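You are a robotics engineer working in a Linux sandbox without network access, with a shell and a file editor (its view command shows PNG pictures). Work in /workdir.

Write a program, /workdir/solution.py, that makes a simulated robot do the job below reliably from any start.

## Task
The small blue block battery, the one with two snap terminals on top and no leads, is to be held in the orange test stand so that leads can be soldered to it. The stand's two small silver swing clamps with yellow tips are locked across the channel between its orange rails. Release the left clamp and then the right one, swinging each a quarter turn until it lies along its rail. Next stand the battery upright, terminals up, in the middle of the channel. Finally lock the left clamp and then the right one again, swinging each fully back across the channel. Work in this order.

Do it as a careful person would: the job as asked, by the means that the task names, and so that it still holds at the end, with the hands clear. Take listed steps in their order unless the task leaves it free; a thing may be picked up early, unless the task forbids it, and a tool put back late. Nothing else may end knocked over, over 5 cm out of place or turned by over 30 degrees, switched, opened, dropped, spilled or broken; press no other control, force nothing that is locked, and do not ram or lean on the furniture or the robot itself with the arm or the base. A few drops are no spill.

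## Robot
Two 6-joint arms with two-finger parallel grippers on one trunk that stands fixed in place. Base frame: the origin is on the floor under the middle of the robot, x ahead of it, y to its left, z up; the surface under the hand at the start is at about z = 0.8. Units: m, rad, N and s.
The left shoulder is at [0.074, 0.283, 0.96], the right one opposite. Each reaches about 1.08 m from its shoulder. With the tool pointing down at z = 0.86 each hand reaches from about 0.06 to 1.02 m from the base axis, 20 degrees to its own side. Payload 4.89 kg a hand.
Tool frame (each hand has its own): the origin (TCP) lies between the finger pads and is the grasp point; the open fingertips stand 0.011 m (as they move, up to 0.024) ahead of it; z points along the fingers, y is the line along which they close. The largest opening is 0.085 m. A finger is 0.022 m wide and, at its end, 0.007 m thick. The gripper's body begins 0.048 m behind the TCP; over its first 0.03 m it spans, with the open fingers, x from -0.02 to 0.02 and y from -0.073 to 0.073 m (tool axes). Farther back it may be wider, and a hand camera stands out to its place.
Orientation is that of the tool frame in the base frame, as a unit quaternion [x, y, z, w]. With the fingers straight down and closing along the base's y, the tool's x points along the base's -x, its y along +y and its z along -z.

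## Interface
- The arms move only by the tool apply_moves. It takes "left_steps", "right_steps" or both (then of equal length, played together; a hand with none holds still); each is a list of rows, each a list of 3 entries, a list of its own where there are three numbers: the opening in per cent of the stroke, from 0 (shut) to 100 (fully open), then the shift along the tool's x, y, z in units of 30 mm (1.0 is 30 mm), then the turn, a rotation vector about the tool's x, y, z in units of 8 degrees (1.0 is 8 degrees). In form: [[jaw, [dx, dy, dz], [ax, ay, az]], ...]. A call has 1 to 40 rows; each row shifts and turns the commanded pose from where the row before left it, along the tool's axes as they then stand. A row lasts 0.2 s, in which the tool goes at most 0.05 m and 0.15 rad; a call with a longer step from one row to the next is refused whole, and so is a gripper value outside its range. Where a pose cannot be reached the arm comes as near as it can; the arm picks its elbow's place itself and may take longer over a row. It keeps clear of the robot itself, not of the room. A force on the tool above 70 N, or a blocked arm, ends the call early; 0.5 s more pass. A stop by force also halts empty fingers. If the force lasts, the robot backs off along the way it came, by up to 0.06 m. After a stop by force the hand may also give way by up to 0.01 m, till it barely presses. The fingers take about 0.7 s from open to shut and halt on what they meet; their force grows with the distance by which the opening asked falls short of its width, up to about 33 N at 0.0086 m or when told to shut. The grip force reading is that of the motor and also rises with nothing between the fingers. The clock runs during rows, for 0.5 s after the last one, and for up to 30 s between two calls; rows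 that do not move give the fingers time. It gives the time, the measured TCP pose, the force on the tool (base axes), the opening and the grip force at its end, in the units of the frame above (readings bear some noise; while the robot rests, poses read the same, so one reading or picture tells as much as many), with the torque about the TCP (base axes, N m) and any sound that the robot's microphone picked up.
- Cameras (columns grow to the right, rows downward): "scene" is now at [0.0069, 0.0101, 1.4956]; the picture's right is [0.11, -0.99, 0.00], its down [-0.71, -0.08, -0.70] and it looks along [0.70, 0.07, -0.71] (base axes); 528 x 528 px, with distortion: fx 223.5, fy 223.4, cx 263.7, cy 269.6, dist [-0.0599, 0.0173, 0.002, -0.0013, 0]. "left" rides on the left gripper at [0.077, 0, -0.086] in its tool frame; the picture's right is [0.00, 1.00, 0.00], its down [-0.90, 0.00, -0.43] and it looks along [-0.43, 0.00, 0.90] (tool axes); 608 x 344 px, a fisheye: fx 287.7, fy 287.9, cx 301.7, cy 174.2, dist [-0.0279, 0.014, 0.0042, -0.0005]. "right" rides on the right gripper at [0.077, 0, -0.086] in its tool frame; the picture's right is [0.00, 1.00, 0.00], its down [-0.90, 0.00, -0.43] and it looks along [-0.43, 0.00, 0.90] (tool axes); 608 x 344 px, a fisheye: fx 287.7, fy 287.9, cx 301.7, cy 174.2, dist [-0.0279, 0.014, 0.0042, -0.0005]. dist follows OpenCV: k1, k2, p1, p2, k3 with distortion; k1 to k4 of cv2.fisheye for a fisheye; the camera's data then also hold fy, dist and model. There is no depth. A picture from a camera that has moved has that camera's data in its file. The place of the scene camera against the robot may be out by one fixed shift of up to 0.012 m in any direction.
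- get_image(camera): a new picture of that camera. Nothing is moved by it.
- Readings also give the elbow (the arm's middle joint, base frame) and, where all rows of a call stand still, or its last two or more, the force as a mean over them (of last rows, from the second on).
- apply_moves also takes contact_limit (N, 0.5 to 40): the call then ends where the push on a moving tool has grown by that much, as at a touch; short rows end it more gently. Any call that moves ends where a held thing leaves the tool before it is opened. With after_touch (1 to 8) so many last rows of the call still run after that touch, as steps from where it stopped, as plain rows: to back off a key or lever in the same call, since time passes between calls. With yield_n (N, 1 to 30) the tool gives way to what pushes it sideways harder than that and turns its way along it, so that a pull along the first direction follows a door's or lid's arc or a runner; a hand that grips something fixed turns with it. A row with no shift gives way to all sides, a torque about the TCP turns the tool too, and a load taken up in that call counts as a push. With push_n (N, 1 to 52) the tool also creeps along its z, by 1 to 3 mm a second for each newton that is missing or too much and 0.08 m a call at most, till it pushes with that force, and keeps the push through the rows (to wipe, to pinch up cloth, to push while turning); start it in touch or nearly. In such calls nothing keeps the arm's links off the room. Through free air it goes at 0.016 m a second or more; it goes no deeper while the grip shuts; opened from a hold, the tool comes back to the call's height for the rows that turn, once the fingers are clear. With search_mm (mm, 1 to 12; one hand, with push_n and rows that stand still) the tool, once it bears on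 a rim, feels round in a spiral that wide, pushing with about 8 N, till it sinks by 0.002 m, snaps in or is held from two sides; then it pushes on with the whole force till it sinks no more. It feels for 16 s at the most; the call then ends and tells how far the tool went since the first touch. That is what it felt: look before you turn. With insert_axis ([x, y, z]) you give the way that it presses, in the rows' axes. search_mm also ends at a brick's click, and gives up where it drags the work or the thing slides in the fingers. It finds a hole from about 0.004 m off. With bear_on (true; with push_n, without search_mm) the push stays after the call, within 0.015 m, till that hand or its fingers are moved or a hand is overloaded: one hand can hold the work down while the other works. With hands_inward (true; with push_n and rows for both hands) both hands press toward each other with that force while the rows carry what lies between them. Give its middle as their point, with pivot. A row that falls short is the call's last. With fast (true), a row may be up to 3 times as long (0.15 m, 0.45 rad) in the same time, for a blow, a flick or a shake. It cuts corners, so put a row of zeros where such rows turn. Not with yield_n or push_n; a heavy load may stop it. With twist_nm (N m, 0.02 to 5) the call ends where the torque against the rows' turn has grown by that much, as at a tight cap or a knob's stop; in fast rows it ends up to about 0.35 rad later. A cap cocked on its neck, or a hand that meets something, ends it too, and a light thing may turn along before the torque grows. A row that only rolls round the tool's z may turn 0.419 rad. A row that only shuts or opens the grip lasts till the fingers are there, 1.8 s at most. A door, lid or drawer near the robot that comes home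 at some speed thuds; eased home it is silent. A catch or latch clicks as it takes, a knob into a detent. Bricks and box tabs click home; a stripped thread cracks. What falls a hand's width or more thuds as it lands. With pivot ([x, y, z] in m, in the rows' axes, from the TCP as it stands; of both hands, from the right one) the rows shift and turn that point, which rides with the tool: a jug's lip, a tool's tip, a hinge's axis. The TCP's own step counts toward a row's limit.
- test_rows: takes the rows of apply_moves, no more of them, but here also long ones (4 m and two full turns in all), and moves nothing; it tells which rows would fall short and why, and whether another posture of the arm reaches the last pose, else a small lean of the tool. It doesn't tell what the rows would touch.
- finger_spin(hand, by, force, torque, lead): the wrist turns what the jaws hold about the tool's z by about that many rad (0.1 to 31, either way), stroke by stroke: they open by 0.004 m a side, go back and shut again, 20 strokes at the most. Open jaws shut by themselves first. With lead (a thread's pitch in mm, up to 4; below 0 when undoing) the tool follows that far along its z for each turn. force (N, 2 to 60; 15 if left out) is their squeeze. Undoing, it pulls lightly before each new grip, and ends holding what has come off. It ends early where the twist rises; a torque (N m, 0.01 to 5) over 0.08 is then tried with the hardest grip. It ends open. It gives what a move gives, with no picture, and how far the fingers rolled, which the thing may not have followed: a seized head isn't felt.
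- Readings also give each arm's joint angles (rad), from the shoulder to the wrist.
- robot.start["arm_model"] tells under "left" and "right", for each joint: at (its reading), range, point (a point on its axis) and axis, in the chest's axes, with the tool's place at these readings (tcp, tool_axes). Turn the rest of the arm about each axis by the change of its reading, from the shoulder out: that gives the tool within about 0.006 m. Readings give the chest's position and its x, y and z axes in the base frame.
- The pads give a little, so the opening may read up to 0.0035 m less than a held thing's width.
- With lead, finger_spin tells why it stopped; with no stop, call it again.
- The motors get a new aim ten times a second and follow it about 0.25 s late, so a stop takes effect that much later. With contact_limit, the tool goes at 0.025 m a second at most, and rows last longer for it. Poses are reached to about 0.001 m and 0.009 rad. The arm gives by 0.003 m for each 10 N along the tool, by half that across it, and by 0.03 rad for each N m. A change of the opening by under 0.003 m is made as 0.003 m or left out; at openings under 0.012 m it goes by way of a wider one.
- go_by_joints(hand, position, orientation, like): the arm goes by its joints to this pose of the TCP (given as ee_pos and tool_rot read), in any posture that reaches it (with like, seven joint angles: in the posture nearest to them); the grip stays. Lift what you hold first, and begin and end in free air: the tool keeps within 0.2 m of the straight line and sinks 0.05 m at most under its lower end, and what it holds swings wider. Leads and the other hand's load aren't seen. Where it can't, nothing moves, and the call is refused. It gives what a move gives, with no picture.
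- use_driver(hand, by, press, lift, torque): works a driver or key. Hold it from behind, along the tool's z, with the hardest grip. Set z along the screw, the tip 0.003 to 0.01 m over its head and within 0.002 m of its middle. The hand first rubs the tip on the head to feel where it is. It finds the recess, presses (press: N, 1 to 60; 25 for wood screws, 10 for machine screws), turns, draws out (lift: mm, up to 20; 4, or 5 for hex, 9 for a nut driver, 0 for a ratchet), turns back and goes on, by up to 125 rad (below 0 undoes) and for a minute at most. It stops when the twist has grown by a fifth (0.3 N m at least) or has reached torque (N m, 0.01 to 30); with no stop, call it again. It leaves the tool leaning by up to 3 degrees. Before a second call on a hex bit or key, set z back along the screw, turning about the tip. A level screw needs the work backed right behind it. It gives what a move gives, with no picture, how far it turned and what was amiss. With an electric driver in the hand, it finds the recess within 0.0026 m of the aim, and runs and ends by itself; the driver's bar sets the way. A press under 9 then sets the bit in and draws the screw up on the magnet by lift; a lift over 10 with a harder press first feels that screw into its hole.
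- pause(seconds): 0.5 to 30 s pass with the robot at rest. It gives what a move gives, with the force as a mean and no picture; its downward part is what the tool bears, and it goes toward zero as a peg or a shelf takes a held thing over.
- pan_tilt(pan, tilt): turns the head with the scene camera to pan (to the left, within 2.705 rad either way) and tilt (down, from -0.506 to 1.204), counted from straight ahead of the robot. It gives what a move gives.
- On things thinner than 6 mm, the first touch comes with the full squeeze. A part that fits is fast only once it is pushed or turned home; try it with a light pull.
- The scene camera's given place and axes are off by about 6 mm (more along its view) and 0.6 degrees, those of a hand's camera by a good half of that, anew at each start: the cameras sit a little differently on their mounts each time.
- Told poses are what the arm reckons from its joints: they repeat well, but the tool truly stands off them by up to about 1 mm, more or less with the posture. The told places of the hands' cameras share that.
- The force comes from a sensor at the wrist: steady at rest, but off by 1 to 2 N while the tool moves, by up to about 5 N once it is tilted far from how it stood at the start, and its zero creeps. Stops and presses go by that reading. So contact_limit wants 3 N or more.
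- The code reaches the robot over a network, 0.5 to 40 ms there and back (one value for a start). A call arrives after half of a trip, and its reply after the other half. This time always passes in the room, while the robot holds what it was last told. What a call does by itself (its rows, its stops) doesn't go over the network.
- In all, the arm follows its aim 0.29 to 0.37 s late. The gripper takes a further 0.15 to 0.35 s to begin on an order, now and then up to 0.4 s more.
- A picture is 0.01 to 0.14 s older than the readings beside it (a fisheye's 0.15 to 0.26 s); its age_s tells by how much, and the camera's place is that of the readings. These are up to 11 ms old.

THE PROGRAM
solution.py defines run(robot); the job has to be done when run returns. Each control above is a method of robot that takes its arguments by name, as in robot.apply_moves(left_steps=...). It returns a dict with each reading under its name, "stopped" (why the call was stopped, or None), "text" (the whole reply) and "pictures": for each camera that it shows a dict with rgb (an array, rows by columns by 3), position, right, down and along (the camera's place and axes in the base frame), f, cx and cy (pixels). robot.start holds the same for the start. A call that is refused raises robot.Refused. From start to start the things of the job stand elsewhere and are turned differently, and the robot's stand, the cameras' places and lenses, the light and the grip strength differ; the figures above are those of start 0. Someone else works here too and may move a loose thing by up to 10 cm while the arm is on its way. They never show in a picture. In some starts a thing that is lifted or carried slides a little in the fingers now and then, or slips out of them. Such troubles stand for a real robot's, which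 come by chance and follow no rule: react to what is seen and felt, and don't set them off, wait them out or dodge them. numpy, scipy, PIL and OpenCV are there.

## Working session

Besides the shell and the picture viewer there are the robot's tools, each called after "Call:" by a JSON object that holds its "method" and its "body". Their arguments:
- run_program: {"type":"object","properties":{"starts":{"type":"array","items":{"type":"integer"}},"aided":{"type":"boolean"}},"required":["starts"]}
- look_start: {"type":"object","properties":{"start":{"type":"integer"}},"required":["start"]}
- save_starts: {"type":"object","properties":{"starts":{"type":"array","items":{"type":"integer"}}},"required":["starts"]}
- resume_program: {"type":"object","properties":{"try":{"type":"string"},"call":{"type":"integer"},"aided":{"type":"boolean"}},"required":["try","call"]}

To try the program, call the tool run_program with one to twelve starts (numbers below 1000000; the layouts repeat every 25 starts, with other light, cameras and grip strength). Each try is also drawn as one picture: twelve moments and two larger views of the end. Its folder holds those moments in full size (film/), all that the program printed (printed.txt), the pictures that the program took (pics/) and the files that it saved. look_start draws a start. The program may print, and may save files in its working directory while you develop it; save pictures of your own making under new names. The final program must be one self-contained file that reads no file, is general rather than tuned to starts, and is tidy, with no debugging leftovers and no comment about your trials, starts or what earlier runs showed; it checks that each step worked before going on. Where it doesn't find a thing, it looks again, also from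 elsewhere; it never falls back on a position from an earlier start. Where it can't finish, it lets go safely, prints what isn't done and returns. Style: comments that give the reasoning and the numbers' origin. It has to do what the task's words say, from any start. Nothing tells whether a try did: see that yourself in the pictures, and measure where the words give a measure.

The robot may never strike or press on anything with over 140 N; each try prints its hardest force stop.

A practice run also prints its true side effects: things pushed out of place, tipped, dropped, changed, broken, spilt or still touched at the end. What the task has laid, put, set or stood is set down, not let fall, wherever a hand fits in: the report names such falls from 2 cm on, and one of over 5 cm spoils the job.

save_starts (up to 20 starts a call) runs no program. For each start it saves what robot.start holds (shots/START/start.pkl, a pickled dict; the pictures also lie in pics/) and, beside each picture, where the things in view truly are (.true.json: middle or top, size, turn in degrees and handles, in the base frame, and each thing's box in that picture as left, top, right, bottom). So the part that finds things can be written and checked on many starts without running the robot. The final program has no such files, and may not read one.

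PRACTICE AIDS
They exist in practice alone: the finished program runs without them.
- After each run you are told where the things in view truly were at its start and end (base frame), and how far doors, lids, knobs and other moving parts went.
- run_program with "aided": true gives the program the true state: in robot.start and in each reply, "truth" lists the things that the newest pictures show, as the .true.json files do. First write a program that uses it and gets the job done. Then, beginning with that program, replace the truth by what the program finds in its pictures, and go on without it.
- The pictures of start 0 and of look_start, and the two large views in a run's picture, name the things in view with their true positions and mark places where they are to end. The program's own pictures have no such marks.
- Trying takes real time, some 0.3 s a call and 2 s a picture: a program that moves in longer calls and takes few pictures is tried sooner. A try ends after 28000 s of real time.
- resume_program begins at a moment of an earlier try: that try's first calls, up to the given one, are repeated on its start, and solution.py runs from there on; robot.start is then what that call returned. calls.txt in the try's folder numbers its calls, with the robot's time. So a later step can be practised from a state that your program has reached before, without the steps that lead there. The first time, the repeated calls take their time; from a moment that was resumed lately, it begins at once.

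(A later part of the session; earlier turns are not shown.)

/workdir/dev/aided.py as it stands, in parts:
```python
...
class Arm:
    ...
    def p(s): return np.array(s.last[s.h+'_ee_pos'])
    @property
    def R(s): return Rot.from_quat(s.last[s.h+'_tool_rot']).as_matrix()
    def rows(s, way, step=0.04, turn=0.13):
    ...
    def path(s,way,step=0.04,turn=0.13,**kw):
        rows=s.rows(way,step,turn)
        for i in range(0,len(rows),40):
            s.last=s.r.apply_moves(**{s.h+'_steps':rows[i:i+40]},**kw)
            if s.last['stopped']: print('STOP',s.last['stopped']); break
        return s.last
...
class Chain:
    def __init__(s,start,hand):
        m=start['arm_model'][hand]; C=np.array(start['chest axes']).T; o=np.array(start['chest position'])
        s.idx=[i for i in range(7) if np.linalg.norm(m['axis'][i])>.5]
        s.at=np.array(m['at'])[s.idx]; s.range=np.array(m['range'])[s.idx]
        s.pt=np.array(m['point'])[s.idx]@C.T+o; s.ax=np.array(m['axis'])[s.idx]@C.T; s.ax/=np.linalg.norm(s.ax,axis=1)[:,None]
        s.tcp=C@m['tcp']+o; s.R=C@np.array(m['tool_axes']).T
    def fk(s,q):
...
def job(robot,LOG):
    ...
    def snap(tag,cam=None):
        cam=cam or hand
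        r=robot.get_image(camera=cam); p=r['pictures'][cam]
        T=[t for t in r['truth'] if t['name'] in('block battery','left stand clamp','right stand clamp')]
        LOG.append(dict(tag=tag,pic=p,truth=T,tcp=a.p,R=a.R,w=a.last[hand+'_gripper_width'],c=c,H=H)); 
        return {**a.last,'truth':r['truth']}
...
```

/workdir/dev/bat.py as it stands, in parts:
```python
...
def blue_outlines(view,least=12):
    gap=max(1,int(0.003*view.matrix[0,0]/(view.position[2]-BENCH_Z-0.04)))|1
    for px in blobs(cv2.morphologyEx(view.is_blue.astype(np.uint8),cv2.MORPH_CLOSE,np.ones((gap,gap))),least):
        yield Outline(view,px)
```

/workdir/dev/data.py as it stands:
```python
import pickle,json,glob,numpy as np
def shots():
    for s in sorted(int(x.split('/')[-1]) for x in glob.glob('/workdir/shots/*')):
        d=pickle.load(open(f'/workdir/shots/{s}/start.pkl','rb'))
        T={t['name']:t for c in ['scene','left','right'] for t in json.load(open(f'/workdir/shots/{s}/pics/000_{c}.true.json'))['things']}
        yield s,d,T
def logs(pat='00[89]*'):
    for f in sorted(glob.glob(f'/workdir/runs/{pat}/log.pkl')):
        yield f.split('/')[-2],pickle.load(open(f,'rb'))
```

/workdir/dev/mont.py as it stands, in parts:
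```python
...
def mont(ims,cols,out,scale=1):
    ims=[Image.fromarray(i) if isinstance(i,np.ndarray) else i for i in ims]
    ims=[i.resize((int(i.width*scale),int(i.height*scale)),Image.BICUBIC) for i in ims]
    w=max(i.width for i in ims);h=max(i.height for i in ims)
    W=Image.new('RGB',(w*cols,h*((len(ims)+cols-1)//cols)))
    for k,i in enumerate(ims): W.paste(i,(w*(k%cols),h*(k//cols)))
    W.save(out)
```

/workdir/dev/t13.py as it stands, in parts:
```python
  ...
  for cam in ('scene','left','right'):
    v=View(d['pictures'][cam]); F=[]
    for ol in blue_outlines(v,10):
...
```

```bash
cd /workdir; cat > solution.py <<'E'
"""Hold the block battery in the orange test stand.

One hand does the job. It measures the stand with its camera, swings each clamp by pushing the
clamp's fin round with the shut fingertips, and carries the battery by its flat faces. Every step
is checked by sight and touch and is tried again if it did not work. Units: m, rad, N.
"""
import itertools

import cv2
import numpy as np
from scipy.ndimage import map_coordinates
from scipy.optimize import least_squares
from scipy.spatial.transform import Rotation

UP = np.array([0.0, 0.0, 1.0])
BENCH_Z = 0.8

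# The stand, measured in close pictures. Its frame lies in the middle of the channel, on the two
# ledges that carry the battery: x across the channel and away from the robot, y to the left.
LEDGE_Z = BENCH_Z + 0.04
GAP, LIP_IN, LIP_OUT = 0.007, 0.018, 0.0238     # x of a rail's inner edge and of its raised lip
LIP_Z, RAIL_FOOT, RAIL_END = 0.0035, -0.03, 0.046
RAILS = [([side * inner, -RAIL_END, low], [side * LIP_OUT, RAIL_END, high])
         for side in (-1, 1) for inner, low, high in ((GAP, RAIL_FOOT, 0), (LIP_IN, 0, LIP_Z))]
# A clamp is a flat bar with an upright fin. Released, it is a quarter turn anticlockwise of locked.
CLAMP = [([-0.003, -0.003, 0.003], [0.0225, 0.003, 0.0055]),
         ([0.0083, -0.0015, 0.005], [0.0215, 0.0015, 0.0175])]
PIVOT = {"left": np.array([-0.021, 0.0215, 0]), "right": np.array([0.021, -0.0215, 0])}
LOCKED_HEADING = {"left": 0.0, "right": np.pi}
LOCKED, RELEASED = 0.0, np.pi / 2

# The 9 V block as its blue outline shows it: a rounded box, its z toward the terminals.
HALF = np.array([0.013, 0.0086, 0.0235])
ROUNDING = 0.0035
TERMINAL_X = 0.00635

# The gripper, from the robot's data.
STROKE = 0.085
TIP = 0.024                                     # the shut fingertips' lead over the TCP
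FINGER_HALF_WIDTH, FINGER_THICKNESS = 0.011, 0.007
CAMERA = np.array([0.077, 0.0, -0.086])

# At this height of the TCP a held battery's foot passes 2 cm over the clamps' fins.
CARRY_Z = 0.93


class Setback(Exception):
    """A step did not go as meant; it may be tried again."""


# ---------------------------------------------------------------------------------- geometry

def turn(axis, angle):
    return Rotation.from_rotvec(np.multiply(axis, angle)).as_matrix()


def yaw(angle):
    return turn(UP, angle)


def unit(vectors):
    return vectors / np.linalg.norm(vectors, axis=-1, keepdims=True)


def azimuth(vector):
    return np.arctan2(vector[1], vector[0])


def wrap(angle):
    return (angle + np.pi) % (2 * np.pi) - np.pi


def aligned(axes, own, wanted):
    """The axes, turned the shortest way that brings the direction `own` onto `wanted`."""
    normal = np.cross(own, wanted) + 1e-12
    return turn(unit(normal), np.arctan2(np.linalg.norm(normal), own @ wanted)) @ axes


def tool_axes(heading, lean=0.0, roll=0.0):
    """Fingers down and leaning toward the heading; without roll the camera trails behind them."""
    return yaw(heading) @ turn([0, -1, 0], lean) @ yaw(roll) @ np.diag([-1.0, 1.0, -1.0])


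class Frame:
    """A place and an orientation (axes as columns) in the base frame."""

    def __init__(self, origin, axes):
        self.origin, self.axes = np.array(origin, float), axes

    @property
    def heading(self):
        return azimuth(self.axes[:, 0])

    def to_base(self, points):
        return self.origin + np.asarray(points) @ self.axes.T

    def to_local(self, points):
        return (np.asarray(points) - self.origin) @ self.axes

    def raised(self, by):
        return Frame(self.origin + by * UP, self.axes)

    def at_height(self, z):
        return self.raised(z - self.origin[2])

    def carried(self, start, end):
        """Where this frame gets to when it is fixed to a body that moves from start to end."""
        return Frame(end.to_base(start.to_local(self.origin)), end.axes @ start.axes.T @ self.axes)


def cast(frame, boxes, eye, rays):
    """For each ray: how far it runs to the first of the boxes, and whether it meets a top face."""
    eye, rays = frame.to_local(eye), rays @ frame.axes + 1e-12
    depth, top = np.full(len(rays), np.inf), np.zeros(len(rays), bool)
    for corner, opposite in boxes:
        one, other = (corner - eye) / rays, (opposite - eye) / rays
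        enter = np.minimum(one, other)
        near = enter.max(1)
        hit = (near < np.maximum(one, other).min(1)) & (near < depth)
        depth[hit], top[hit] = near[hit], enter[hit].argmax(1) == 2
    return depth, top


# ---------------------------------------------------------------------------------- pictures

def sample(image, pixels):
    return map_coordinates(image, [pixels[..., 1], pixels[..., 0]], order=1, mode="nearest")


def patches(mask, bridge, least):
    """The pixels (column, row) of each patch of the mask; gaps under `bridge` pixels don't part it."""
    kernel = np.ones((int(bridge) | 1,) * 2)
    _, labels = cv2.connectedComponents(cv2.morphologyEx(mask.astype(np.uint8), cv2.MORPH_CLOSE, kernel))
    labels = labels * mask
    sizes = np.bincount(labels.ravel())
    return [np.argwhere(labels == i)[:, ::-1] for i in range(1, len(sizes)) if sizes[i] >= least]


class View:
    """A picture and its camera. `mount` corrects the camera's told place: a shift and a turn."""

    def __init__(self, picture, mount=(0, 0, 0, 0, 0, 0)):
        self.told = Frame(picture["position"], np.array([picture[k] for k in ("right", "down", "along")]).T)
        self.mount = np.array(mount, float)
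        self.focal = picture["f"]
        self.matrix = np.array([[self.focal, 0, picture["cx"]], [0, picture["fy"], picture["cy"]], [0, 0, 1]])
        self.dist = np.array(picture["dist"], float)
        self.fisheye = picture["model"] == "fisheye"

        # Bench and walls are grey and make up the brighter half of a picture: dividing by their
        # colour takes out the camera's exposure and colour cast.
        rgb = picture["rgb"].astype(np.float32)
        some = rgb[::4, ::4].reshape(-1, 3)
        light = some.mean(1)
        rgb /= np.median(some[(light >= np.median(light[some.max(1) < 250])) & (some.max(1) < 250)], axis=0)
        r, g, b = cv2.split(cv2.GaussianBlur(rgb, (0, 0), 0.7))
        self.orange = r - (g + b) / 2
        # Blue over green stays as it is where the glossy battery mirrors the orange rails.
        self.blue = b - g
        # The hue limits part the rails from red leads and yellow plugs, the battery from teal cases.
        self.is_orange = (r - b > 0.25 * r) & (r - b > 0.08) & (g - b < 0.42 * (r - b)) & (g - b > 0.04 * (r - b))
        self.is_blue = (b - g > 0.15 * b) & (b - g > 0.05) & (b - g > 1.1 * (g - r)) & (b > 0.8 * r)
        self.darkest = np.minimum(np.minimum(r, g), b)

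    @property
    def camera(self):
        return Frame(self.told.to_base(self.mount[:3]), self.told.axes @ turn(self.mount[3:], 1))

    def pixels_per_metre(self, point):
        return self.focal / np.linalg.norm(point - self.told.origin)

    def project(self, points):
        local = self.camera.to_local(np.reshape(points, (-1, 1, 3)))
        project = cv2.fisheye.projectPoints if self.fisheye else cv2.projectPoints
        return project(local, np.zeros(3), np.zeros(3), self.matrix, self.dist)[0][:, 0]

    def rays(self, pixels):
        undistort = cv2.fisheye.undistortPoints if self.fisheye else cv2.undistortPoints
        flat = undistort(np.array(pixels, float).reshape(-1, 1, 2), self.matrix, self.dist)[:, 0]
        return unit(np.c_[flat, np.ones(len(flat))] @ self.camera.axes.T)

    def on_plane(self, pixels, z):
        eye, rays = self.camera.origin, self.rays(pixels)
        return eye + rays * (z - eye[2]) / np.minimum(rays[:, 2:], -1e-3)


# ---------------------------------------------------------------------------------- seeing the stand

def match_stand(view, middle, headings):
    """Slide drawings of the rails over the orange near `middle`: the best correlation and its frame."""
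    scale = view.pixels_per_metre(middle)
    step = max(1.0, 0.0012 * scale)
    half, slack = int(0.075 * scale / step), int(0.025 * scale / step)
    centre = view.project(middle)[0]

    def grid(reach):
        return centre + step * np.stack(np.meshgrid(*[np.arange(-reach, reach + 1)] * 2), -1)

    seen = sample(np.maximum(view.orange, 0), grid(half + slack))
    rays = view.rays(grid(half))
    matches = []
    for heading in headings:
        depth, top = cast(Frame(middle, yaw(heading)), RAILS, view.camera.origin, rays)
        # The rails' sides get about half the light of their tops.
        drawn = (0.5 * np.isfinite(depth) + 0.5 * top).reshape(2 * half + 1, -1).astype(np.float32)
        scores = cv2.matchTemplate(seen, cv2.GaussianBlur(drawn, (0, 0), 0.8), cv2.TM_CCOEFF_NORMED)
        _, score, _, at = cv2.minMaxLoc(scores)
        place = view.on_plane(centre + step * (np.array(at) - slack), middle[2])[0]
        # The rails look alike from both sides; left and right are as the robot faces them.
        flip = np.pi * (np.cos(heading - azimuth(place)) < 0)
        matches.append((score, Frame(place, yaw(heading + flip))))
    return max(matches, key=lambda match: match[0])


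def spot_stand(view):
    """The stand's rough frame, or None. The rails correlate to over 0.9, other orange to under 0.8."""
    matches = []
    for pixels in patches(view.is_orange, max(3, 0.02 * view.focal / (view.told.origin[2] - LEDGE_Z)), 20):
        points = view.on_plane(pixels, LEDGE_Z - 0.005)[:, :2]
        middle = np.r_[np.median(points, axis=0), LEDGE_Z]
        length = max(cv2.minAreaRect(points.astype(np.float32))[1])
        if np.hypot(*middle[:2]) < 1.5 and 0.06 < length < 0.2:
            matches.append(match_stand(view, middle, np.radians(np.arange(0, 180, 6))))
    score, frame = max(matches, key=lambda match: match[0], default=(0, None))
    return frame if score > 0.83 else None


def rail_edges():
    """Points on the upper edges of the rails, clear of the clamps, and the outward direction at each."""
    rows = []
    for side in (-1, 1):
        for y in np.arange(-0.042, 0.043, 0.002):
            if abs(y - side * PIVOT["right"][1]) > 0.007:
                rows += [[side * GAP, y, 0, -side, 0, 0], [side * LIP_OUT, y, LIP_Z, side, 0, 0]]
        for end, x in itertools.product((-1, 1), (0.009, 0.0105, 0.012, 0.0135, 0.015, 0.02, 0.021, 0.022)):
            rows.append([side * x, end * RAIL_END, LIP_Z * (x > LIP_IN), 0, end, 0])
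    return np.hsplit(np.array(rows), 2)


def find_edges(view, stand, reach):
    """Where the orange falls off within `reach` pixels of each edge point: points, pixels, normals."""
    points, outward = rail_edges()
    at = view.project(stand.to_base(points))
    along = view.project(stand.to_base(points + 0.001 * np.cross(outward, UP))) - at
    normal = unit(along[:, ::-1] * [1, -1])
    normal *= np.sign(np.sum(normal * (view.project(stand.to_base(points + 0.001 * outward)) - at), 1))[:, None]
    offsets = np.arange(-reach, reach + 0.01, 0.1)
    fall = 0
    for shift, sense in itertools.product((-0.7, 0, 0.7), (-1, 1)):
        line = (at + shift * along)[:, None] + (offsets - sense)[:, None] * normal[:, None]
        fall = fall + sense * sample(view.orange, line)
    best, height = fall.argmax(1), fall.max(1)
    good = (best > 0) & (best < len(offsets) - 1) & (height > 0.3 * np.percentile(height, 80))
    return points[good], (at + offsets[best, None] * normal)[good], normal[good]


def fit_stand(views, rough):
    """The stand's frame and the hand camera's mount, from the rails' edges in several views.

    The mount is off by some millimetres, too much for the clamps. Its error turns with the hand
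    and the stand does not, so views with the hand turned differently tell the two apart.
    """
    spread = np.r_[0.005, [0.004] * 3, [0.007] * 3]     # of the bench's height and the mount, as told

    def adopt(x):
        for view in views:
            view.mount = x[4:]
        return Frame(x[:3], yaw(x[3]))

    def misses(x):
        stand = adopt(x)
        return np.concatenate([np.sum((view.project(stand.to_base(points)) - pixels) * normal, 1)
                               for view, (points, pixels, normal) in zip(views, edges)])

    headings = rough.heading + np.radians([-3, 0, 3])
    edges = [find_edges(view, match_stand(view, rough.origin, headings)[1], 4) for view in views]
    x = np.r_[rough.origin, rough.heading, views[0].mount]
    for reach in (3, 2, 2):
        x = least_squares(lambda x: np.r_[misses(x), 3 * np.r_[x[2] - LEDGE_Z, x[4:]] / spread], x,
                          loss="soft_l1", f_scale=0.5, x_scale=0.001).x
        edges = [find_edges(view, adopt(x), reach) for view in views]
    left = np.abs(misses(x))
    # A true fit leaves about a quarter of a pixel; at random the median would be one pixel.
    if len(left) < 0.5 * len(views) * len(rail_edges()[0]) or np.median(left) > 0.6:
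        raise Setback("the views of the rails don't agree")
    return adopt(x), x[4:]


def clamp_angle(view, stand, side):
    """How far the clamp is turned from locked: the angle at which it best hides the rails' orange."""
    across = np.arange(GAP + 0.001, LIP_OUT - 0.0007, 0.0005)
    along = np.sign(PIVOT[side][1]) * np.arange(0.012, RAIL_END - 0.001, 0.0005)
    x, y = (values.ravel() for values in np.meshgrid(np.sign(PIVOT[side][0]) * across, along))
    points = stand.to_base(np.c_[x, y, LIP_Z * (np.abs(x) > LIP_IN)])
    orange = sample(view.orange, view.project(points))
    hidden = np.clip(1 - orange / np.percentile(orange, 60), 0, 1) - 0.5
    eye = view.camera.origin

    def score(angle):
        clamp = Frame(stand.to_base(PIVOT[side]), stand.axes @ yaw(LOCKED_HEADING[side] + angle))
        return hidden[cast(clamp, CLAMP, eye, points - eye)[0] < 1].sum()

    return max(np.radians(np.arange(-10, 101, 2)), key=score)


# ---------------------------------------------------------------------------------- seeing the battery

class Outline:
    """A blue patch, kept as the planes through the camera that touch it all round."""

    def __init__(self, view, pixels):
        self.view, self.eye = view, view.camera.origin
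        self.depth_of_colour = np.percentile(view.blue[pixels[:, 1], pixels[:, 0]], 75)
        own = np.zeros_like(view.blue)
        own[pixels[:, 1], pixels[:, 0]] = 1
        # The border lies where the blue has fallen to half of what it is just inside.
        excess = view.blue - 0.5 * cv2.dilate(view.blue * own, np.ones((7, 7)))
        spans = [np.arange(low - 3, high + 3, 0.25) for low, high in zip(pixels.min(0), pixels.max(0))]
        grid = np.stack(np.meshgrid(*spans), -1)
        inside = (sample(excess, grid) > 0) & (sample(cv2.dilate(own, np.ones((5, 5))), grid) > 0.5)
        rays = view.rays(cv2.convexHull(grid[inside].astype(np.float32)))
        self.ray = unit(rays.mean(0))
        angles = np.linspace(0, 2 * np.pi, 48, endpoint=False)
        sides = np.c_[np.cos(angles), np.sin(angles)] @ np.linalg.svd(self.ray[None])[2][1:]
        reach = (rays / (rays @ self.ray)[:, None] @ sides.T).max(0)
        self.normals = unit(sides - reach[:, None] * self.ray)

    def misses(self, battery):
        """By how much a battery in this frame sticks out past each plane."""
        return (self.normals @ (battery.origin - self.eye)
                + np.abs(self.normals @ battery.axes) @ (HALF - ROUNDING) + ROUNDING)

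    def at_height(self, z):
        return self.eye + self.ray * (z - self.eye[2]) / min(self.ray[2], -1e-3)

    def distance(self, point):
        return np.linalg.norm(np.cross(point - self.eye, self.ray))


def blue_outlines(view):
    """The patches as deeply blue as the battery (0.13 and more; a servo's dull case has 0.1)."""
    scale = view.focal / (view.told.origin[2] - LEDGE_Z)
    # A stripe 2 mm wide is printed across the battery; its smallest face is 450 square mm.
    found = patches(view.is_blue, 0.003 * scale, max(10, 1e-4 * scale ** 2))
    outlines = [Outline(view, pixels) for pixels in found if np.ptp(pixels, axis=0).max() < 0.1 * scale]
    return [outline for outline in outlines if outline.depth_of_colour > 0.11]


def outline_at(view, point):
    outline = min(blue_outlines(view), key=lambda outline: outline.distance(point), default=None)
    if outline is None or outline.distance(point) > 0.03:
        raise Setback("the battery is not where it was")
    return outline


def half_height(axes):
    return np.abs(axes[2]) @ (HALF - ROUNDING) + ROUNDING


def fit_battery(outlines, frames):
    """The frame that best fits the outlines, and its mean miss.

    `frames` holds pairs of a function that makes a frame from some numbers, and first values for them.
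    """
    fits = []
    for make, first in frames:
        fit = least_squares(lambda x: 1000 * np.concatenate([o.misses(make(x)) for o in outlines]), first,
                            x_scale="jac", max_nfev=25)
        fits.append((make(fit.x), np.sqrt(np.mean(fit.fun ** 2)) / 1000))
    return min(fits, key=lambda fit: fit[1])


def resting_axes():
    """The battery on its foot, on a flat face and on a narrow side, each in four headings."""
    rests = (np.eye(3), turn([1, 0, 0], np.pi / 2), turn([0, 1, 0], np.pi / 2))
    return [yaw(k * np.pi / 4) @ rest for rest in rests for k in range(4)]


def spot_batteries(view):
    """Rough places of the blue things of about the battery's size, the likeliest first."""
    found = []
    for outline in blue_outlines(view):
        place = outline.at_height(BENCH_Z + HALF[2])
        if np.hypot(*place[:2]) > 1.5:
            continue
        frames = [(lambda x, axes=axes, z=floor + half_height(axes): Frame([*x[:2], z], yaw(x[2]) @ axes),
                   [*outline.at_height(floor + HALF[0])[:2], 0])
                  for floor in (BENCH_Z, LEDGE_Z) for axes in resting_axes()[::2]]
        frame, miss = fit_battery([outline], frames)
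        # 3 mm leave room for a battery that leans on something, a third of a pixel for blur.
        if miss < 0.003 + 0.33 / view.pixels_per_metre(place):
            found.append((miss / outline.depth_of_colour ** 2, frame.origin))
    return [place for _, place in sorted(found, key=lambda item: item[0])]


def locate_battery(outlines):
    """The battery's frame from its outlines in views from different sides; z may point to either end."""
    across = [np.eye(3) - np.outer(outline.ray, outline.ray) for outline in outlines]
    crossing = np.linalg.solve(sum(across), sum(a @ outline.eye for a, outline in zip(across, outlines)))
    frame, miss = fit_battery(outlines, [(lambda x, axes=axes: Frame(x[:3], turn(x[3:], 1) @ axes),
                                          [*crossing, 0.03, 0.03, 0]) for axes in resting_axes()])
    if miss > 0.0015:
        raise Setback("the blue outlines don't fit the battery")
    # The fit is good to a few degrees, so a face that is nearly level is taken to rest flat.
    steepest = max((*frame.axes.T, *-frame.axes.T), key=lambda axis: axis[2])
    if steepest[2] > np.cos(np.radians(8)):
        frame.axes = aligned(frame.axes, steepest, UP)
    return frame


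def terminals_out(battery, views):
    """The battery's frame with z toward the terminals, or None if no view faces an end of it."""
    x, y = (values.ravel() for values in np.meshgrid(np.linspace(-0.01, 0.01, 21), np.linspace(-0.006, 0.006, 13)))
    on_terminal = np.hypot(np.abs(x) - TERMINAL_X, y) < 0.0025
    ends = [battery, Frame(battery.origin, battery.axes * [1, -1, -1])]
    facing, blueness = [], []
    for end in ends:
        face = end.to_base(np.c_[x, y, np.full_like(x, HALF[2] - 0.001)])
        cosines = [unit(view.camera.origin - face.mean(0)) @ end.axes[:, 2] for view in views]
        view = views[np.argmax(cosines)]
        blue = sample(view.blue, view.project(face))
        facing.append(max(cosines) > 0.4)
        blueness.append(blue[on_terminal].mean() / max(np.percentile(blue, 85), 0.01))
    print("ends", facing, np.round(blueness, 2))  # DEV
    # The foot is blue all over; the silver terminals leave less than half of that.
    if all(facing):
        return ends[np.argmin(blueness)]
    if any(facing):
        seen = np.argmax(facing)
        return ends[seen if blueness[seen] < 0.65 else 1 - seen]
    return None


# ---------------------------------------------------------------------------------- the arms

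class Arm:
    """One arm, moved along lists of tool poses."""

    def __init__(self, robot, hand):
        self.robot, self.hand, self.reading = robot, hand, robot.start
        self.opening = STROKE
        self.mount = np.zeros(6)
        model = robot.start["arm_model"][hand]
        chest = Frame(robot.start["chest position"], np.array(robot.start["chest axes"]).T)
        self.real = np.linalg.norm(model["axis"], axis=1) > 0.5     # six of the seven listed joints
        self.rest, self.limits = np.array(model["at"])[self.real], np.array(model["range"])[self.real]
        self.points = chest.to_base(model["point"])[self.real]
        self.directions = unit(np.array(model["axis"])[self.real]) @ chest.axes.T
        self.rest_pose = Frame(chest.to_base(model["tcp"]), chest.axes @ np.array(model["tool_axes"]).T)
        self.shoulder = self.points[0]

    def read(self, name):
        return self.reading[f"{self.hand}_{name}"]

    @property
    def pose(self):
        return Frame(self.read("ee_pos"), Rotation.from_quat(self.read("tool_rot")).as_matrix())

    @property
    def holds(self):
        # Told to shut, the fingers stop at the battery's 17 or 26 mm, or else meet.
        return self.opening == 0 and self.read("gripper_width") > 0.01

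    def forward(self, joints):
        """The tool's pose at these joint angles, with a point on each joint's axis and its direction."""
        link, points, directions = Frame(np.zeros(3), np.eye(3)), [], []
        turns = Rotation.from_rotvec(self.directions * (joints - self.rest)[:, None]).as_matrix()
        for point, direction, rotation in zip(self.points, self.directions, turns):
            points.append(link.to_base(point))
            directions.append(link.axes @ direction)
            link = Frame(link.to_base(point - rotation @ point), link.axes @ rotation)
        pose = Frame(link.to_base(self.rest_pose.origin), link.axes @ self.rest_pose.axes)
        return pose, np.array(points), np.array(directions)

    def posture(self, pose):
        """The joint angles for this pose with the elbow up, or None where it is out of easy reach."""
        # Turning the first and the last joint beforehand keeps the solver in the arm's own posture.
        joints = self.rest.copy()
        swing = azimuth(pose.origin - self.shoulder) - azimuth(self.rest_pose.origin - self.shoulder)
        joints[0] += self.directions[0, 2] * wrap(swing)
        now, _, directions = self.forward(joints)
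        rest = now.axes.T @ pose.axes
        joints[5] += directions[5] @ now.axes[:, 2] * np.arctan2(rest[1, 0] - rest[0, 1], rest[0, 0] + rest[1, 1])
        for _ in range(30):
            now, points, directions = self.forward(joints)
            # Angles are weighed as the arcs that they make at 0.3 m.
            error = np.r_[pose.origin - now.origin, 0.3 * Rotation.from_matrix(pose.axes @ now.axes.T).as_rotvec()]
            if np.linalg.norm(error) < 3e-4:
                joints[5] = wrap(joints[5])
                within = np.all((joints > self.limits[:, 0] + 0.05) & (joints < self.limits[:, 1] - 0.05))
                # An elbow bent by 0.3 rad leaves about 1 cm of reach in hand.
                return joints if within and joints[2] > 0.3 else None
            jacobian = np.r_[np.cross(directions, now.origin - points).T, 0.3 * directions.T]
            change = jacobian.T @ np.linalg.solve(jacobian @ jacobian.T + 1e-4 * np.eye(6), error)
            joints += change * min(1, 0.4 / np.abs(change).max())
            joints[2] = max(joints[2], 0.1)
        return None

    def route(self, poses):
        """The poses, with more put in on long stretches.

        These follow the joints, so that the hand goes round the shoulder and the wrist turns the
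        way that has no stop in it; only the height changes evenly.
        """
        route, last, joints = [], self.pose, np.array(self.read("joint angles"))[self.real]
        for pose in poses:
            target = self.posture(pose)
            if target is not None:
                count = int(np.abs(target - joints).max() / 0.6) + 1
                for share in np.arange(1, count) / count:
                    height = last.origin[2] + share * (pose.origin[2] - last.origin[2])
                    route.append(self.forward(joints + share * (target - joints))[0].at_height(height))
                joints = target
            route.append(pose)
            last = pose
        return route

    def rows(self, poses, step, arc):
        """Rows for the route through these poses, none longer than `step` or turning more than `arc`."""
        rows, last = [], self.pose
        for pose in self.route(poses):
            shift = pose.origin - last.origin
            spin = Rotation.from_matrix(last.axes.T @ pose.axes).as_rotvec()
            count = int(max(np.linalg.norm(shift) / step, np.linalg.norm(spin) / arc)) + 1
            for i in range(count):
                local = shift / count @ last.axes @ turn(spin, i / count)
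                rows.append([100 * self.opening / STROKE, list(local / 0.03), list(np.degrees(spin / count) / 8)])
            last = pose
        return rows

    def can_reach(self, poses):
        """The arm's model sorts out most poses at once; the robot's own test also knows its body."""
        if any(self.posture(pose) is None for pose in poses[::-1]):
            return False
        try:
            return "every row is in reach" in self.robot.test_rows(**{f"{self.hand}_steps": self.rows(poses, 1, 1)})
        except self.robot.Refused:
            return False

    def play(self, rows, **options):
        self.reading = self.robot.apply_moves(**{f"{self.hand}_steps": rows}, **options)
        return self.reading["stopped"]

    def move(self, *poses, step=0.04):
        rows = self.rows(poses, step, 0.13)
        for i in range(0, len(rows), 40):
            stopped = self.play(rows[i:i + 40])
            if stopped:
                raise Setback(stopped)
        if np.linalg.norm(self.pose.origin - poses[-1].origin) > 0.005:
            raise Setback("the arm fell short")

    def feel(self, *poses, step, force):
        """Move gently and tell whether something was met. Stops lag by 0.3 s, or a row and a half."""
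        rows = self.rows(poses, step, 0.13)
        return any(self.play(rows[i:i + 40], contact_limit=force) for i in range(0, len(rows), 40))

    def set_opening(self, opening):
        self.opening = opening
        self.play([[100 * opening / STROKE, [0, 0, 0], [0, 0, 0]]])

    def rise(self, z):
        if self.pose.origin[2] < z:
            self.move(self.pose.at_height(z), step=0.015)

    def picture(self):
        # A picture is up to 0.26 s older than its camera's place, so the hand rests first.
        self.reading = self.robot.pause(seconds=0.5)
        return View(self.robot.get_image(camera=self.hand)["pictures"][self.hand], self.mount)

    def look(self, point, distance, heading=None, roll=0.0, aside=0.0, least_lean=0.0):
        """A view of the point, with the hand as near to upright as the arm's reach allows."""
        if heading is None:
            heading = azimuth(point - self.shoulder)
        # 0.25 rad off the fingers' direction the point shows near the middle, well clear of them.
        sight = turn([1, 0, 0], aside) @ [-np.sin(0.25), 0, np.cos(0.25)]
        for lean in sorted(np.radians(np.arange(-42, 61, 6)), key=lambda lean: abs(lean - least_lean - 0.01)):
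            axes = tool_axes(heading, lean, roll)
            pose = Frame(point - axes @ (distance * sight + CAMERA), axes)
            if pose.origin[2] > 0.9 and self.can_reach([pose]):
                self.move(pose)
                return self.picture()
        raise Setback("the camera can't be brought there")

    def park(self, heading=0.0, lean=0.0):
        """High before the own shoulder, out of the other arm's way and over all on the bench."""
        self.rise(1.0)
        self.move(Frame([0.4, self.shoulder[1], 1.18], tool_axes(heading, lean)))


# ---------------------------------------------------------------------------------- the job

class Job:
    def __init__(self, robot):
        self.robot = robot
        self.arms = [Arm(robot, "left"), Arm(robot, "right")]
        self.arm = self.stand = None
        self.last_seen = None       # where to look for the battery first
        self.first_seen = None      # where it stood on the bench
        self.picked_at = None       # the tool's pose at the last grip

    def survey(self):
        """Views of the bench, from more and more places."""
        def scene():
            return View(self.robot.get_image(camera="scene")["pictures"]["scene"])

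        yield scene()
        for arm in self.arms:
            yield arm.picture()
        for arm in self.arms:
            arm.park()
        for heading in (0, 0.8, -0.8, 1.6, -1.6):
            self.robot.pan_tilt(pan=heading, tilt=0.8)
            for arm in self.arms:
                # No hand turns far inward, toward the other one.
                if heading * np.sign(arm.shoulder[1]) > -1:
                    arm.park(heading, 0.2)
                    yield arm.picture()
            yield scene()

    # ------------------------------------------------------------------ the stand and its clamps

    def find_stand(self):
        first_views = [View(picture) for picture in self.robot.start["pictures"].values()]
        self.last_seen = next((place for view in first_views for place in spot_batteries(view)), None)
        for view in itertools.chain(first_views, self.survey()):
            rough = spot_stand(view)
            if rough is None:
                continue
            self.arm, other = sorted(self.arms, key=lambda arm: np.linalg.norm(arm.shoulder - rough.origin))
            other.park()
            views = [self.arm.look(rough.origin, 0.27, rough.heading)]
            rough = spot_stand(views[0])
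            if rough is None:
                continue
            views += [self.arm.look(rough.origin, 0.18, rough.heading, least_lean=0.45),
                      self.arm.look(rough.origin, 0.18, rough.heading, roll=-1.0),
                      self.arm.look(rough.origin, 0.17, rough.heading, roll=np.pi / 2)]
            self.stand, self.arm.mount = fit_stand(views, rough)
            print("stand", self.arm.hand, np.round(self.stand.origin, 4), np.round(np.degrees(self.stand.heading), 1))  # DEV
            return
        raise Setback("the stand is not in sight")

    def swing(self, side, target, attempt):
        """Push the clamp's fin round with the shut fingertips till the clamp meets its stop."""
        arm, stand = self.arm, self.stand
        begin = stand.axes @ yaw(LOCKED_HEADING[side] + LOCKED + RELEASED - target)[:, 0]
        end = stand.axes @ yaw(LOCKED_HEADING[side] + target)[:, 0]
        # The tips go between the bar's top (5.5 mm) and the fin's (17.5 mm); the fingers' stepped
        # backs can catch on the fin's top edge, so each new attempt is made at another height.
        low = (0.0075, 0.0065, 0.0095)[attempt % 3]

        def pose(a, b, z, lean):
            """Tips at a and b from the pivot, along the clamp's first and last direction.

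            Rolled, the hand turns its slim side to the battery. A leaning hand is moved on so that it
            crosses the fin's middle where an upright one would, and its lowest edge is at z.
            """
            axes = tool_axes(stand.heading, lean, np.pi / 2)
            tips = stand.to_base(PIVOT[side] + [0.009 * np.tan(lean), 0, z + FINGER_THICKNESS * np.sin(lean)])
            return Frame(tips + a * begin + b * end - TIP * axes[:, 2], axes)

        # The tips (14 x 22 mm) start behind the fin and circle the pivot at 24 mm, clear of its cap.
        arc = [(0.019, -0.021), (0.019, -0.0145)]
        arc += [(0.024 * np.cos(angle), 0.024 * np.sin(angle)) for angle in np.radians([-20, 0, 20, 35])]
        arc += [(0.020, 0.019)]
        # Leaning just a little would put the step of a finger's back right on the fin's top edge.
        for lean in np.radians([0, *range(24, 46, 3)]):
            above, clear = pose(*arc[0], 0.07, lean), pose(0.021, 0.019, 0.07, lean)
            sweep = [pose(a, b, low, lean) for a, b in arc]
            home = pose(0.005, 0.019, low, lean)
            if arm.can_reach([above, *sweep, home, clear]):
                break
        else:
            raise Setback("the clamp is out of reach")

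        arm.set_opening(0)
        arm.move(above, pose(*arc[0], 0.03, lean), step=0.025)
        if arm.feel(sweep[0], step=0.003, force=5):
            raise Setback("something lies where the fingertips have to go")
        blocked = arm.feel(*sweep[1:], step=0.003, force=10)
        if blocked:
            raise Setback("the clamp is blocked")
        met = arm.feel(home, step=0.0005, force=6)
        short = (arm.pose.origin - pose(0, 0, low, lean).origin) @ begin
        arm.move(pose(0.021, 0.019, low, lean), clear, step=0.01)

        # Seen a little from its own end of the stand, the clamp isn't hidden by the battery.
        view = arm.look(stand.to_base(PIVOT[side]), 0.2, stand.heading, aside=0.15 * np.sign(PIVOT[side][1]))
        angle = clamp_angle(view, stand, side)
        print("swing", side, round(np.degrees(lean)), met, round(short * 1000, 1), round(np.degrees(angle)))  # DEV
        # At the stop the tips' middle is half their width and half a fin, 12.5 mm at most, from the pivot.
        if not met or short > 0.0145 or abs(angle - target) > np.radians(9):
            raise Setback(f"the clamp stands {np.degrees(abs(angle - target)):.0f} degrees from its stop")

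    # ------------------------------------------------------------------ the battery

    def inspect(self, place):
        """The frame of the battery at or near this place."""
        arm = self.arm
        # The first view is wide enough for a battery that has been moved or has tumbled.
        views = [arm.look(place, 0.3)]
        place = min(spot_batteries(views[0]), key=lambda other: np.linalg.norm(other - place), default=None)
        if place is None:
            raise Setback("the battery is not there")
        views += [arm.look(place, 0.22, aside=aside) for aside in (0.35, -0.35)]
        battery = locate_battery([outline_at(view, place) for view in views])
        if abs(battery.axes[2, 2]) < 0.7:
            # It lies: look at both its ends.
            outward = azimuth(place - arm.shoulder)
            heading = outward + wrap(2 * (azimuth(battery.axes[:, 2]) + np.pi / 2 - outward)) / 2
            views += [arm.look(battery.origin, 0.25, heading, aside=aside) for aside in (-0.6, 0.6)]
            battery = locate_battery([outline_at(view, battery.origin) for view in views])
        battery = terminals_out(battery, views)
        if battery is None:
            raise Setback("the battery's ends can't be seen")
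        print("battery", np.round(battery.origin, 4), np.round(np.degrees(battery.heading), 1), np.round(battery.axes[:, 2], 2))  # DEV
        return battery

    def find_battery(self):
        hints = [] if self.last_seen is None else [self.last_seen]
        for place in itertools.chain(hints, (place for view in self.survey() for place in spot_batteries(view))):
            # A battery that is moved between two views spoils them, so each place gets a second look.
            for _ in range(2):
                try:
                    battery = self.inspect(place)
                except Setback as setback:
                    print(f"Looking for the battery: {setback}.")
                    continue
                self.last_seen = battery.origin
                if self.first_seen is None:
                    self.first_seen = battery.origin
                return battery
        raise Setback("the battery is not in sight")

    def is_seated(self, battery):
        """Upright on both ledges (these leave it 5 mm each way) and square to the rails."""
        offset = self.stand.to_local(battery.origin) - HALF[2] * UP
        square = abs(np.cos(battery.heading - self.stand.heading)) > np.cos(np.radians(10))
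        return battery.axes[2, 2] > 0.99 and square and np.abs(offset).max() < 0.004

    def free_spot(self):
        """The barest place in easy reach, on the bench between the battery's first place and the stand."""
        onward = yaw(azimuth(self.stand.origin - self.first_seen))
        strip = Frame([*self.first_seen[:2], BENCH_Z], onward)
        view = self.arm.look(strip.to_base([0.1, 0, 0]), 0.38)
        x, y = np.meshgrid(np.arange(-0.1, 0.4, 0.002), np.arange(-0.25, 0.25, 0.002))
        points = strip.to_base(np.stack([x, y, 0 * x], -1))
        pixels = view.project(points).reshape(*x.shape, 2)
        shown = np.all((pixels > 0) & (pixels < view.blue.shape[::-1]), axis=-1)
        # Shadows on the bench keep over half its light; things on it are darker in some colour.
        bare = (shown & (sample(view.darkest, pixels) > 0.55)) | (np.linalg.norm(points - self.last_seen, axis=-1) < 0.04)
        room = 0.002 * cv2.distanceTransform(bare.astype(np.uint8), cv2.DIST_L2, 5)
        reach = np.linalg.norm((points - self.arm.shoulder)[..., :2], axis=-1)
        # 10 cm are room enough for a leaning hand; it turns most freely 0.55 m from the shoulder.
        merit = np.minimum(room, 0.1) - 0.2 * np.abs(reach - 0.55)
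        merit[(x < 0) | (np.abs(y) > 0.15)] = -np.inf
        best = np.unravel_index(merit.argmax(), merit.shape)
        print("spot", np.round(points[best], 3), room[best], reach[best])  # DEV
        if room[best] < 0.04:
            raise Setback("there is no room on the bench")
        return points[best]

    def plan(self, battery, goals, leans, closing=(1, 0)):
        """The first grip, closing along one of these axes of the battery, that gets it to one of the goals.

        Gives the tool's pose at the grip and at the goal, the battery as it will sit in the jaws and its
        width between them; or None.
        """
        for goal, lean, axis, sense in itertools.product(goals, np.radians(leans), closing, (1, -1)):
            line = sense * battery.axes[:, axis]
            if abs(line[2]) > 0.75:
                continue
            # Shutting, the jaws turn a battery that leans sideways square to themselves.
            held = Frame(battery.origin, aligned(battery.axes, line, unit(line * [1, 1, 0])))
            axes = tool_axes(azimuth(line) - np.pi / 2, lean)
            # The tips reach to the battery's middle: set upright, it has them above the clamps' fins.
            # On a lying one they go down till their lower corner is 3 mm over what it lies on.
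            tips = battery.origin + 0.002 * UP
            if abs(battery.axes[2, 2]) < 0.7:
                tips[2] += 0.001 + FINGER_HALF_WIDTH * abs(np.sin(lean)) - half_height(battery.axes)
            grip = Frame(tips - TIP * axes[:, 2], axes)
            place = grip.carried(held, goal)
            # There the jaws have to be level again, and the camera must not dip toward the bench.
            level = abs(place.axes[2, 1]) < 0.05 and place.axes[2, 2] < -0.55 and (place.axes @ CAMERA)[2] > 0
            way = [grip.at_height(CARRY_Z), grip, grip.at_height(CARRY_Z), place.at_height(CARRY_Z), place]
            if level and self.arm.can_reach(way):
                print("plan", round(np.degrees(lean)), axis, sense, np.round(goal.origin, 3))  # DEV
                return grip, place, held, 2 * HALF[axis]
        return None

    def plan_on_bench(self, battery):
        """A move to a free place that makes the next grip easier: upright if that can be done."""
        spot = self.free_spot()
        outward = azimuth(spot - self.arm.shoulder)

        def resting(axes):
            return Frame(spot + half_height(axes) * UP, axes)

        upright = [resting(yaw(outward + k * np.pi / 6)) for k in sorted(range(-5, 7), key=lambda k: k % 3)]
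        lying = [resting(yaw(outward) @ turn([0, 1, 0], np.pi / 2) @ yaw(k * np.pi / 2)) for k in range(4)]
        leans = sorted(range(-55, 46, 5), key=abs)
        # Standing it up takes a quarter turn of the hand, from leaning one way to leaning the other.
        # So low a hand needs room: a battery that lies anywhere but on the free place is taken there first.
        on_spot = np.linalg.norm(battery.origin - spot) < 0.06 and battery.origin[2] < BENCH_Z + HALF[0] + 0.004
        plan = self.plan(battery, upright, leans) if battery.axes[2, 2] > 0.7 or on_spot else None
        plan = plan or self.plan(battery, lying, leans)
        if plan is None:
            raise Setback("the battery is out of reach")
        return plan

    def check_unmoved(self, battery):
        misses = outline_at(self.arm.picture(), battery.origin).misses(battery)
        print("unmoved", np.round(1000 * np.array([misses.min(), misses.max()]), 1))  # DEV
        # A finger may hide a part of the battery, but no blue may show outside its place.
        if misses.min() < -0.004:
            raise Setback("the battery has been moved")

    def pick(self, battery, grip, width):
        arm = self.arm
        arm.set_opening(width + 0.022)
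        arm.move(grip.at_height(CARRY_Z), grip.raised(0.045))
        self.check_unmoved(battery)
        if arm.feel(grip, step=0.004, force=5):
            # Stopped by what lies beside the battery: 6 mm of it between the pads will do.
            tips = arm.pose.to_base([0, 0, TIP])
            if tips[2] > battery.origin[2] + half_height(battery.axes) - 0.008:
                raise Setback("the fingers can't get round the battery")
            arm.move(arm.pose.raised(0.002))
        self.check_unmoved(battery)
        self.picked_at = arm.pose
        arm.set_opening(0)
        print("width", arm.read("gripper_width"))  # DEV
        if abs(arm.read("gripper_width") - width) > 0.005:
            raise Setback("the grip on the battery is not right")

    def carry(self, place):
        arm = self.arm
        try:
            arm.rise(CARRY_Z)
            arm.move(place.at_height(CARRY_Z), step=0.025)
            # 2 cm over the goal leave room for a battery that has slid down in the fingers.
            arm.move(place.raised(0.02), step=0.01)
        finally:
            self.last_seen = np.r_[arm.pose.origin[:2], BENCH_Z + HALF[2]]
        if not arm.holds:
            raise Setback("the battery has slipped out")

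    def touch_down(self, place):
        met = self.arm.feel(place.raised(-0.012), step=0.0006, force=4)
        print("touch", met, np.round(1000 * (self.arm.pose.origin - place.origin), 1))  # DEV
        if not self.arm.holds:
            raise Setback("the battery has slipped out")
        if not met:
            raise Setback("the battery has met nothing to stand on")

    def centre_on_stand(self, place):
        """Set the held battery down, see how it stands, and shift it till it is in the middle.

        One view tells that only now, when the foot's height is known; it may have moved in the fingers.
        """
        arm, stand = self.arm, self.stand
        seat = Frame(stand.to_base(HALF[2] * UP), stand.axes)

        def standing(x):
            axes = stand.axes @ turn([0, 1, 0], x[2])
            return Frame(stand.to_base([x[0], x[1], half_height(axes)]), axes)

        for _ in range(4):
            self.touch_down(place)
            battery, miss = fit_battery([outline_at(arm.picture(), seat.origin)], [(standing, [0, 0, 0.02])])
            offset = stand.to_local(battery.origin)[:2]
            print("centre", np.round(1000 * offset, 1), np.round(np.degrees(np.arccos(battery.axes[2, 2])), 1), round(1000 * miss, 2))  # DEV
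            if np.abs(offset).max() < 0.002 and battery.axes[2, 2] > np.cos(np.radians(6)) and miss < 0.0015:
                return
            place = arm.pose.carried(battery, seat)
            arm.move(arm.pose.raised(0.008), place.raised(0.008), step=0.004)
        raise Setback("the battery doesn't come to stand in the middle")

    def let_go(self):
        self.arm.set_opening(self.arm.read("gripper_width") + 0.016)
        self.arm.rise(CARRY_Z + 0.015)

    def place_battery(self):
        # Lying among other things, it takes three moves: to a free place, upright, onto the stand.
        for _ in range(5):
            battery = self.find_battery()
            if self.is_seated(battery):
                return
            seats = [Frame(self.stand.to_base(HALF[2] * UP), self.stand.axes @ yaw(angle)) for angle in (0, np.pi)]
            direct = None
            if battery.axes[2, 2] > 0.9:
                plans = (self.plan(battery, seats, [lean], closing=[1]) for lean in range(0, 40, 3))
                direct = next(filter(None, plans), None)
            grip, place, held, width = direct or self.plan_on_bench(battery)
            self.pick(battery, grip, width)
            place = self.arm.pose.carried(grip, place)
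            self.carry(place)
            if direct:
                self.centre_on_stand(place)
            else:
                self.touch_down(place)
            self.let_go()
        raise Setback("the battery doesn't stay in its place")

    # ------------------------------------------------------------------ the whole

    def back_off(self):
        """After a setback: set down what is held, back where it came from, and lift the hand clear."""
        arm = self.arm
        if arm is None:
            return
        if arm.holds:
            try:
                self.carry(self.picked_at)
            except Setback as setback:
                print(f"Taking the battery back: {setback}.")
            if arm.holds:
                arm.feel(arm.pose.at_height(BENCH_Z + TIP), step=0.001, force=4)
                self.let_go()
        arm.rise(CARRY_Z + 0.015)

    def attempt(self, name, step, times):
        for attempt in range(times):
            try:
                if attempt:
                    self.back_off()
                step(attempt)
                print(f"Done: {name}.")
                return True
            except (Setback, self.robot.Refused) as setback:
                print(f"Setback ({name}): {setback}.")
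        return False

    def check_battery(self):
        if not self.is_seated(self.find_battery()):
            raise Setback("it has left its place")

    def work(self):
        """Do the steps in their order; gives the names of those that are not done."""
        steps = [("find the stand", lambda _: self.find_stand(), 3),
                 ("release the left clamp", lambda n: self.swing("left", RELEASED, n), 4),
                 ("release the right clamp", lambda n: self.swing("right", RELEASED, n), 4),
                 ("stand the battery in the channel", lambda _: self.place_battery(), 8),
                 ("lock the left clamp", lambda n: self.swing("left", LOCKED, n), 4),
                 ("lock the right clamp", lambda n: self.swing("right", LOCKED, n), 4),
                 ("see that the battery still stands", lambda _: self.check_battery(), 2)]
        return [name for name, _, _ in itertools.dropwhile(lambda step: self.attempt(*step), steps)]

    def withdraw(self):
        try:
            self.back_off()
            if self.arm is not None:
                self.arm.park()
        except (Setback, self.robot.Refused) as setback:
            print(f"The hand could not be drawn back: {setback}.")


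def run(robot):
    job = Job(robot)
    undone = job.work()
    job.withdraw()
    print(f"Not done: {'; '.join(undone)}." if undone else "The battery stands in the stand, both clamps locked.")
E
cd dev; cat > t15.py <<'E'
import sys; sys.path.insert(0,'..')
from data import *; from solution import *; import time
for n,L in logs():
    D={l['tag']:l for l in L}; c=L[0]['c']; H=L[0]['H']
    t=time.time(); f=spot_stand(View(D['far']['pic']))
    st,m=fit_stand([View(D[k]['pic']) for k in ('far','s0','s1','s2')],f)
    print(n,np.round((st.origin-c)@yaw(H)*1000,1),'%.2f'%np.degrees(st.heading-H),'%.1fs'%(time.time()-t))
    o=''
    for k in ('s2','relL','relR','placed','lockL','lockR'):
        if k not in D: continue
        v=View(D[k]['pic'],m)
        for side in ('left','right'):
            a=clamp_angle(v,st,side); tr=[t['now'] for t in D[k]['truth'] if t['name'].startswith(side)]
            o+='%d/%s '%(round(np.degrees(a)),int(90-tr[0]) if tr else '?')
    print('    ',o)
    for ks in (('bfar','bnear','above'),('placed','placed2')):
        if ks[-1] not in D: continue
        V=[View(D[k]['pic'],m) for k in ks]; T=[t for t in D[ks[0]]['truth'] if t['name']=='block battery'][0]
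        t=time.time(); p=spot_batteries(V[0]); t1=time.time()
        b=terminals_out(locate_battery([outline_at(v,p[0]) for v in V]),V)
        print('    ',len(p),np.round(1000*(p[0]-T['centre'])),np.round(1000*(b.origin-T['centre']),1),np.round(b.axes[:,2],2),'%.1f'%((np.degrees(b.heading)-T['yaw']+90)%180-90),'%.1f %.1f'%(t1-t,time.time()-t1))
E
python t15.py
```

```text
008_start8 [-0.2 -0.7  0.4] 0.18 1.3s
     2/0 0/0 92/90 0/0 92/90 94/90 92/90 96/90 -10/0 96/90 -10/0 0/0 
ends [np.False_, np.True_] [0.96 0.24]
     1 [ 0. -1. -0.] [ 0.4 -1.  -1.1] [ 0. -0.  1.] -0.5 0.1 0.3
ends [np.True_, np.False_] [0.2  0.94]
     1 [-0. -1. -0.] [-0.1 -0.5 -0.7] [ 0. -0.  1.] -0.5 0.1 0.2
009_start11 [ 0.1  0.2 -0.6] 0.14 1.3s
     2/0 0/0 92/90 0/0 92/90 92/90 88/90 96/90 -4/0 96/90 -6/0 -2/0 
ends [np.True_, np.False_] [0.21 0.87]
     1 [-0. -0. -0.] [-0.1 -0.1 -0. ] [ 0. -0.  1.] -0.5 0.1 0.2
ends [np.True_, np.False_] [0.24 0.46]
     1 [ 1.  0. -0.] [0.4 0.3 0.7] [ 0. -0.  1.] 1.4 0.1 0.2
009_start13 [ 0.7 -0.3  0.8] -0.29 1.2s
     2/0 0/0 92/90 0/0 92/90 88/90 92/90 96/90 -4/0 96/90 -4/0 0/0 
ends [np.True_, np.False_] [0.16 0.87]
     1 [ 1. -1. -0.] [ 1.2 -0.8 -1. ] [ 0. -0.  1.] -0.2 0.1 0.3
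ends [np.True_, np.False_] [0.24 0.31]
     1 [ 2. -0. -0.] [ 0.9 -0.1  1.5] [ 0. -0.  1.] 0.7 0.1 0.2
009_start21 [ 0.1  0.4 -0.9] 0.08 1.2s
     2/0 0/0 92/90 0/0 94/90 74/76 92/90 82/76 -4/0 84/76 -2/0 -2/0 
ends [np.True_, np.False_] [0.2 0.9]
     1 [-0.  1. -0.] [-0.2  0.6 -1.2] [ 0. -0.  1.] -0.9 0.1 0.2
ends [np.False_, np.True_] [0.9 0.2]
     1 [ 0.  0. -0.] [0.1 0.3 0. ] [ 0. -0.  1.] 1.6 0.1 0.2
009_start22 [ 1.1 -0.2 -0.5] 0.29 1.0s
     2/0 0/0 94/90 0/0 92/90 92/90 94/90 94/90 -4/0 94/90 -6/0 0/0 
ends [np.True_, np.False_] [0.17 0.83]
     1 [ 1.  0. -0.] [ 1.  -0.3 -2.1] [ 0. -0.  1.] 0.6 0.2 0.4
ends [np.True_, np.False_] [0.22 0.79]
     1 [ 1. -0. -0.] [ 1.1 -0.2 -0.3] [ 0. -0.  1.] 1.6 0.2 0.3
009_start3 [-0. -1.  0.] -0.08 1.2s
     2/0 0/0 94/90 0/0 92/90 88/90 92/90 94/90 -6/0 96/90 -4/0 0/0 
ends [np.False_, np.True_] [0.92 0.16]
     1 [-1.  0. -0.] [-1.3  0.3 -0.3] [ 0. -0.  1.] -0.1 0.1 0.3
ends [np.True_, np.False_] [0.18 0.43]
     1 [-1. -1. -0.] [-1.  -0.1  1. ] [ 0. -0.  1.] -0.2 0.1 0.2
009_start9 [-0.4  0.5 -0.4] -0.39 1.2s
     2/0 0/0 92/90 -4/0 94/90 88/90 
ends [np.False_, np.True_] [0.87 0.2 ]
     1 [-0.  1. -0.] [-0.1  0.7 -1.7] [ 0. -0.  1.] 0.0 0.1 0.3
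```

```bash
cd /workdir/dev; cat > t16.py <<'E'
import sys; sys.path.insert(0,'..')
from data import *; from solution import *; from mont import mont
ims=[]
for n,L in logs():
    if n[-2:] not in ('t8','11','22'): continue
    D={l['tag']:l for l in L}
    f=spot_stand(View(D['far']['pic']))
    st,m=fit_stand([View(D[k]['pic']) for k in ('far','s0','s1','s2')],f)
    for k,side,ang in (('s0','left',0),('lockL','left',0),('lockL','right',90),('relR','left',90),('relR','right',90),('s2','right',0)):
        v=View(D[k]['pic'],m); cl=Frame(st.to_base(PIVOT[side]),st.axes@yaw(LOCKED_HEADING[side]+np.radians(ang)))
        x,y=v.project(cl.to_base([.01,0,.008]))[0].astype(int); S=5
        im=cv2.resize(D[k]['pic']['rgb'][y-32:y+32,x-32:x+32],None,fx=S,fy=S,interpolation=cv2.INTER_CUBIC).copy()
        for lo,hi in CLAMP:
            P=v.project(cl.to_base([[a,b,hi[2]] for a,b in ((lo[0],lo[1]),(hi[0],lo[1]),(hi[0],hi[1]),(lo[0],hi[1]))]))
            cv2.polylines(im,[((P-[x-32,y-32]+.5)*S-.5).astype(np.int32)],True,(0,255,0))
        ims.append(im)
mont(ims,6,'/tmp/m.png')
E
python t16.py
```

```text
(no output)
```

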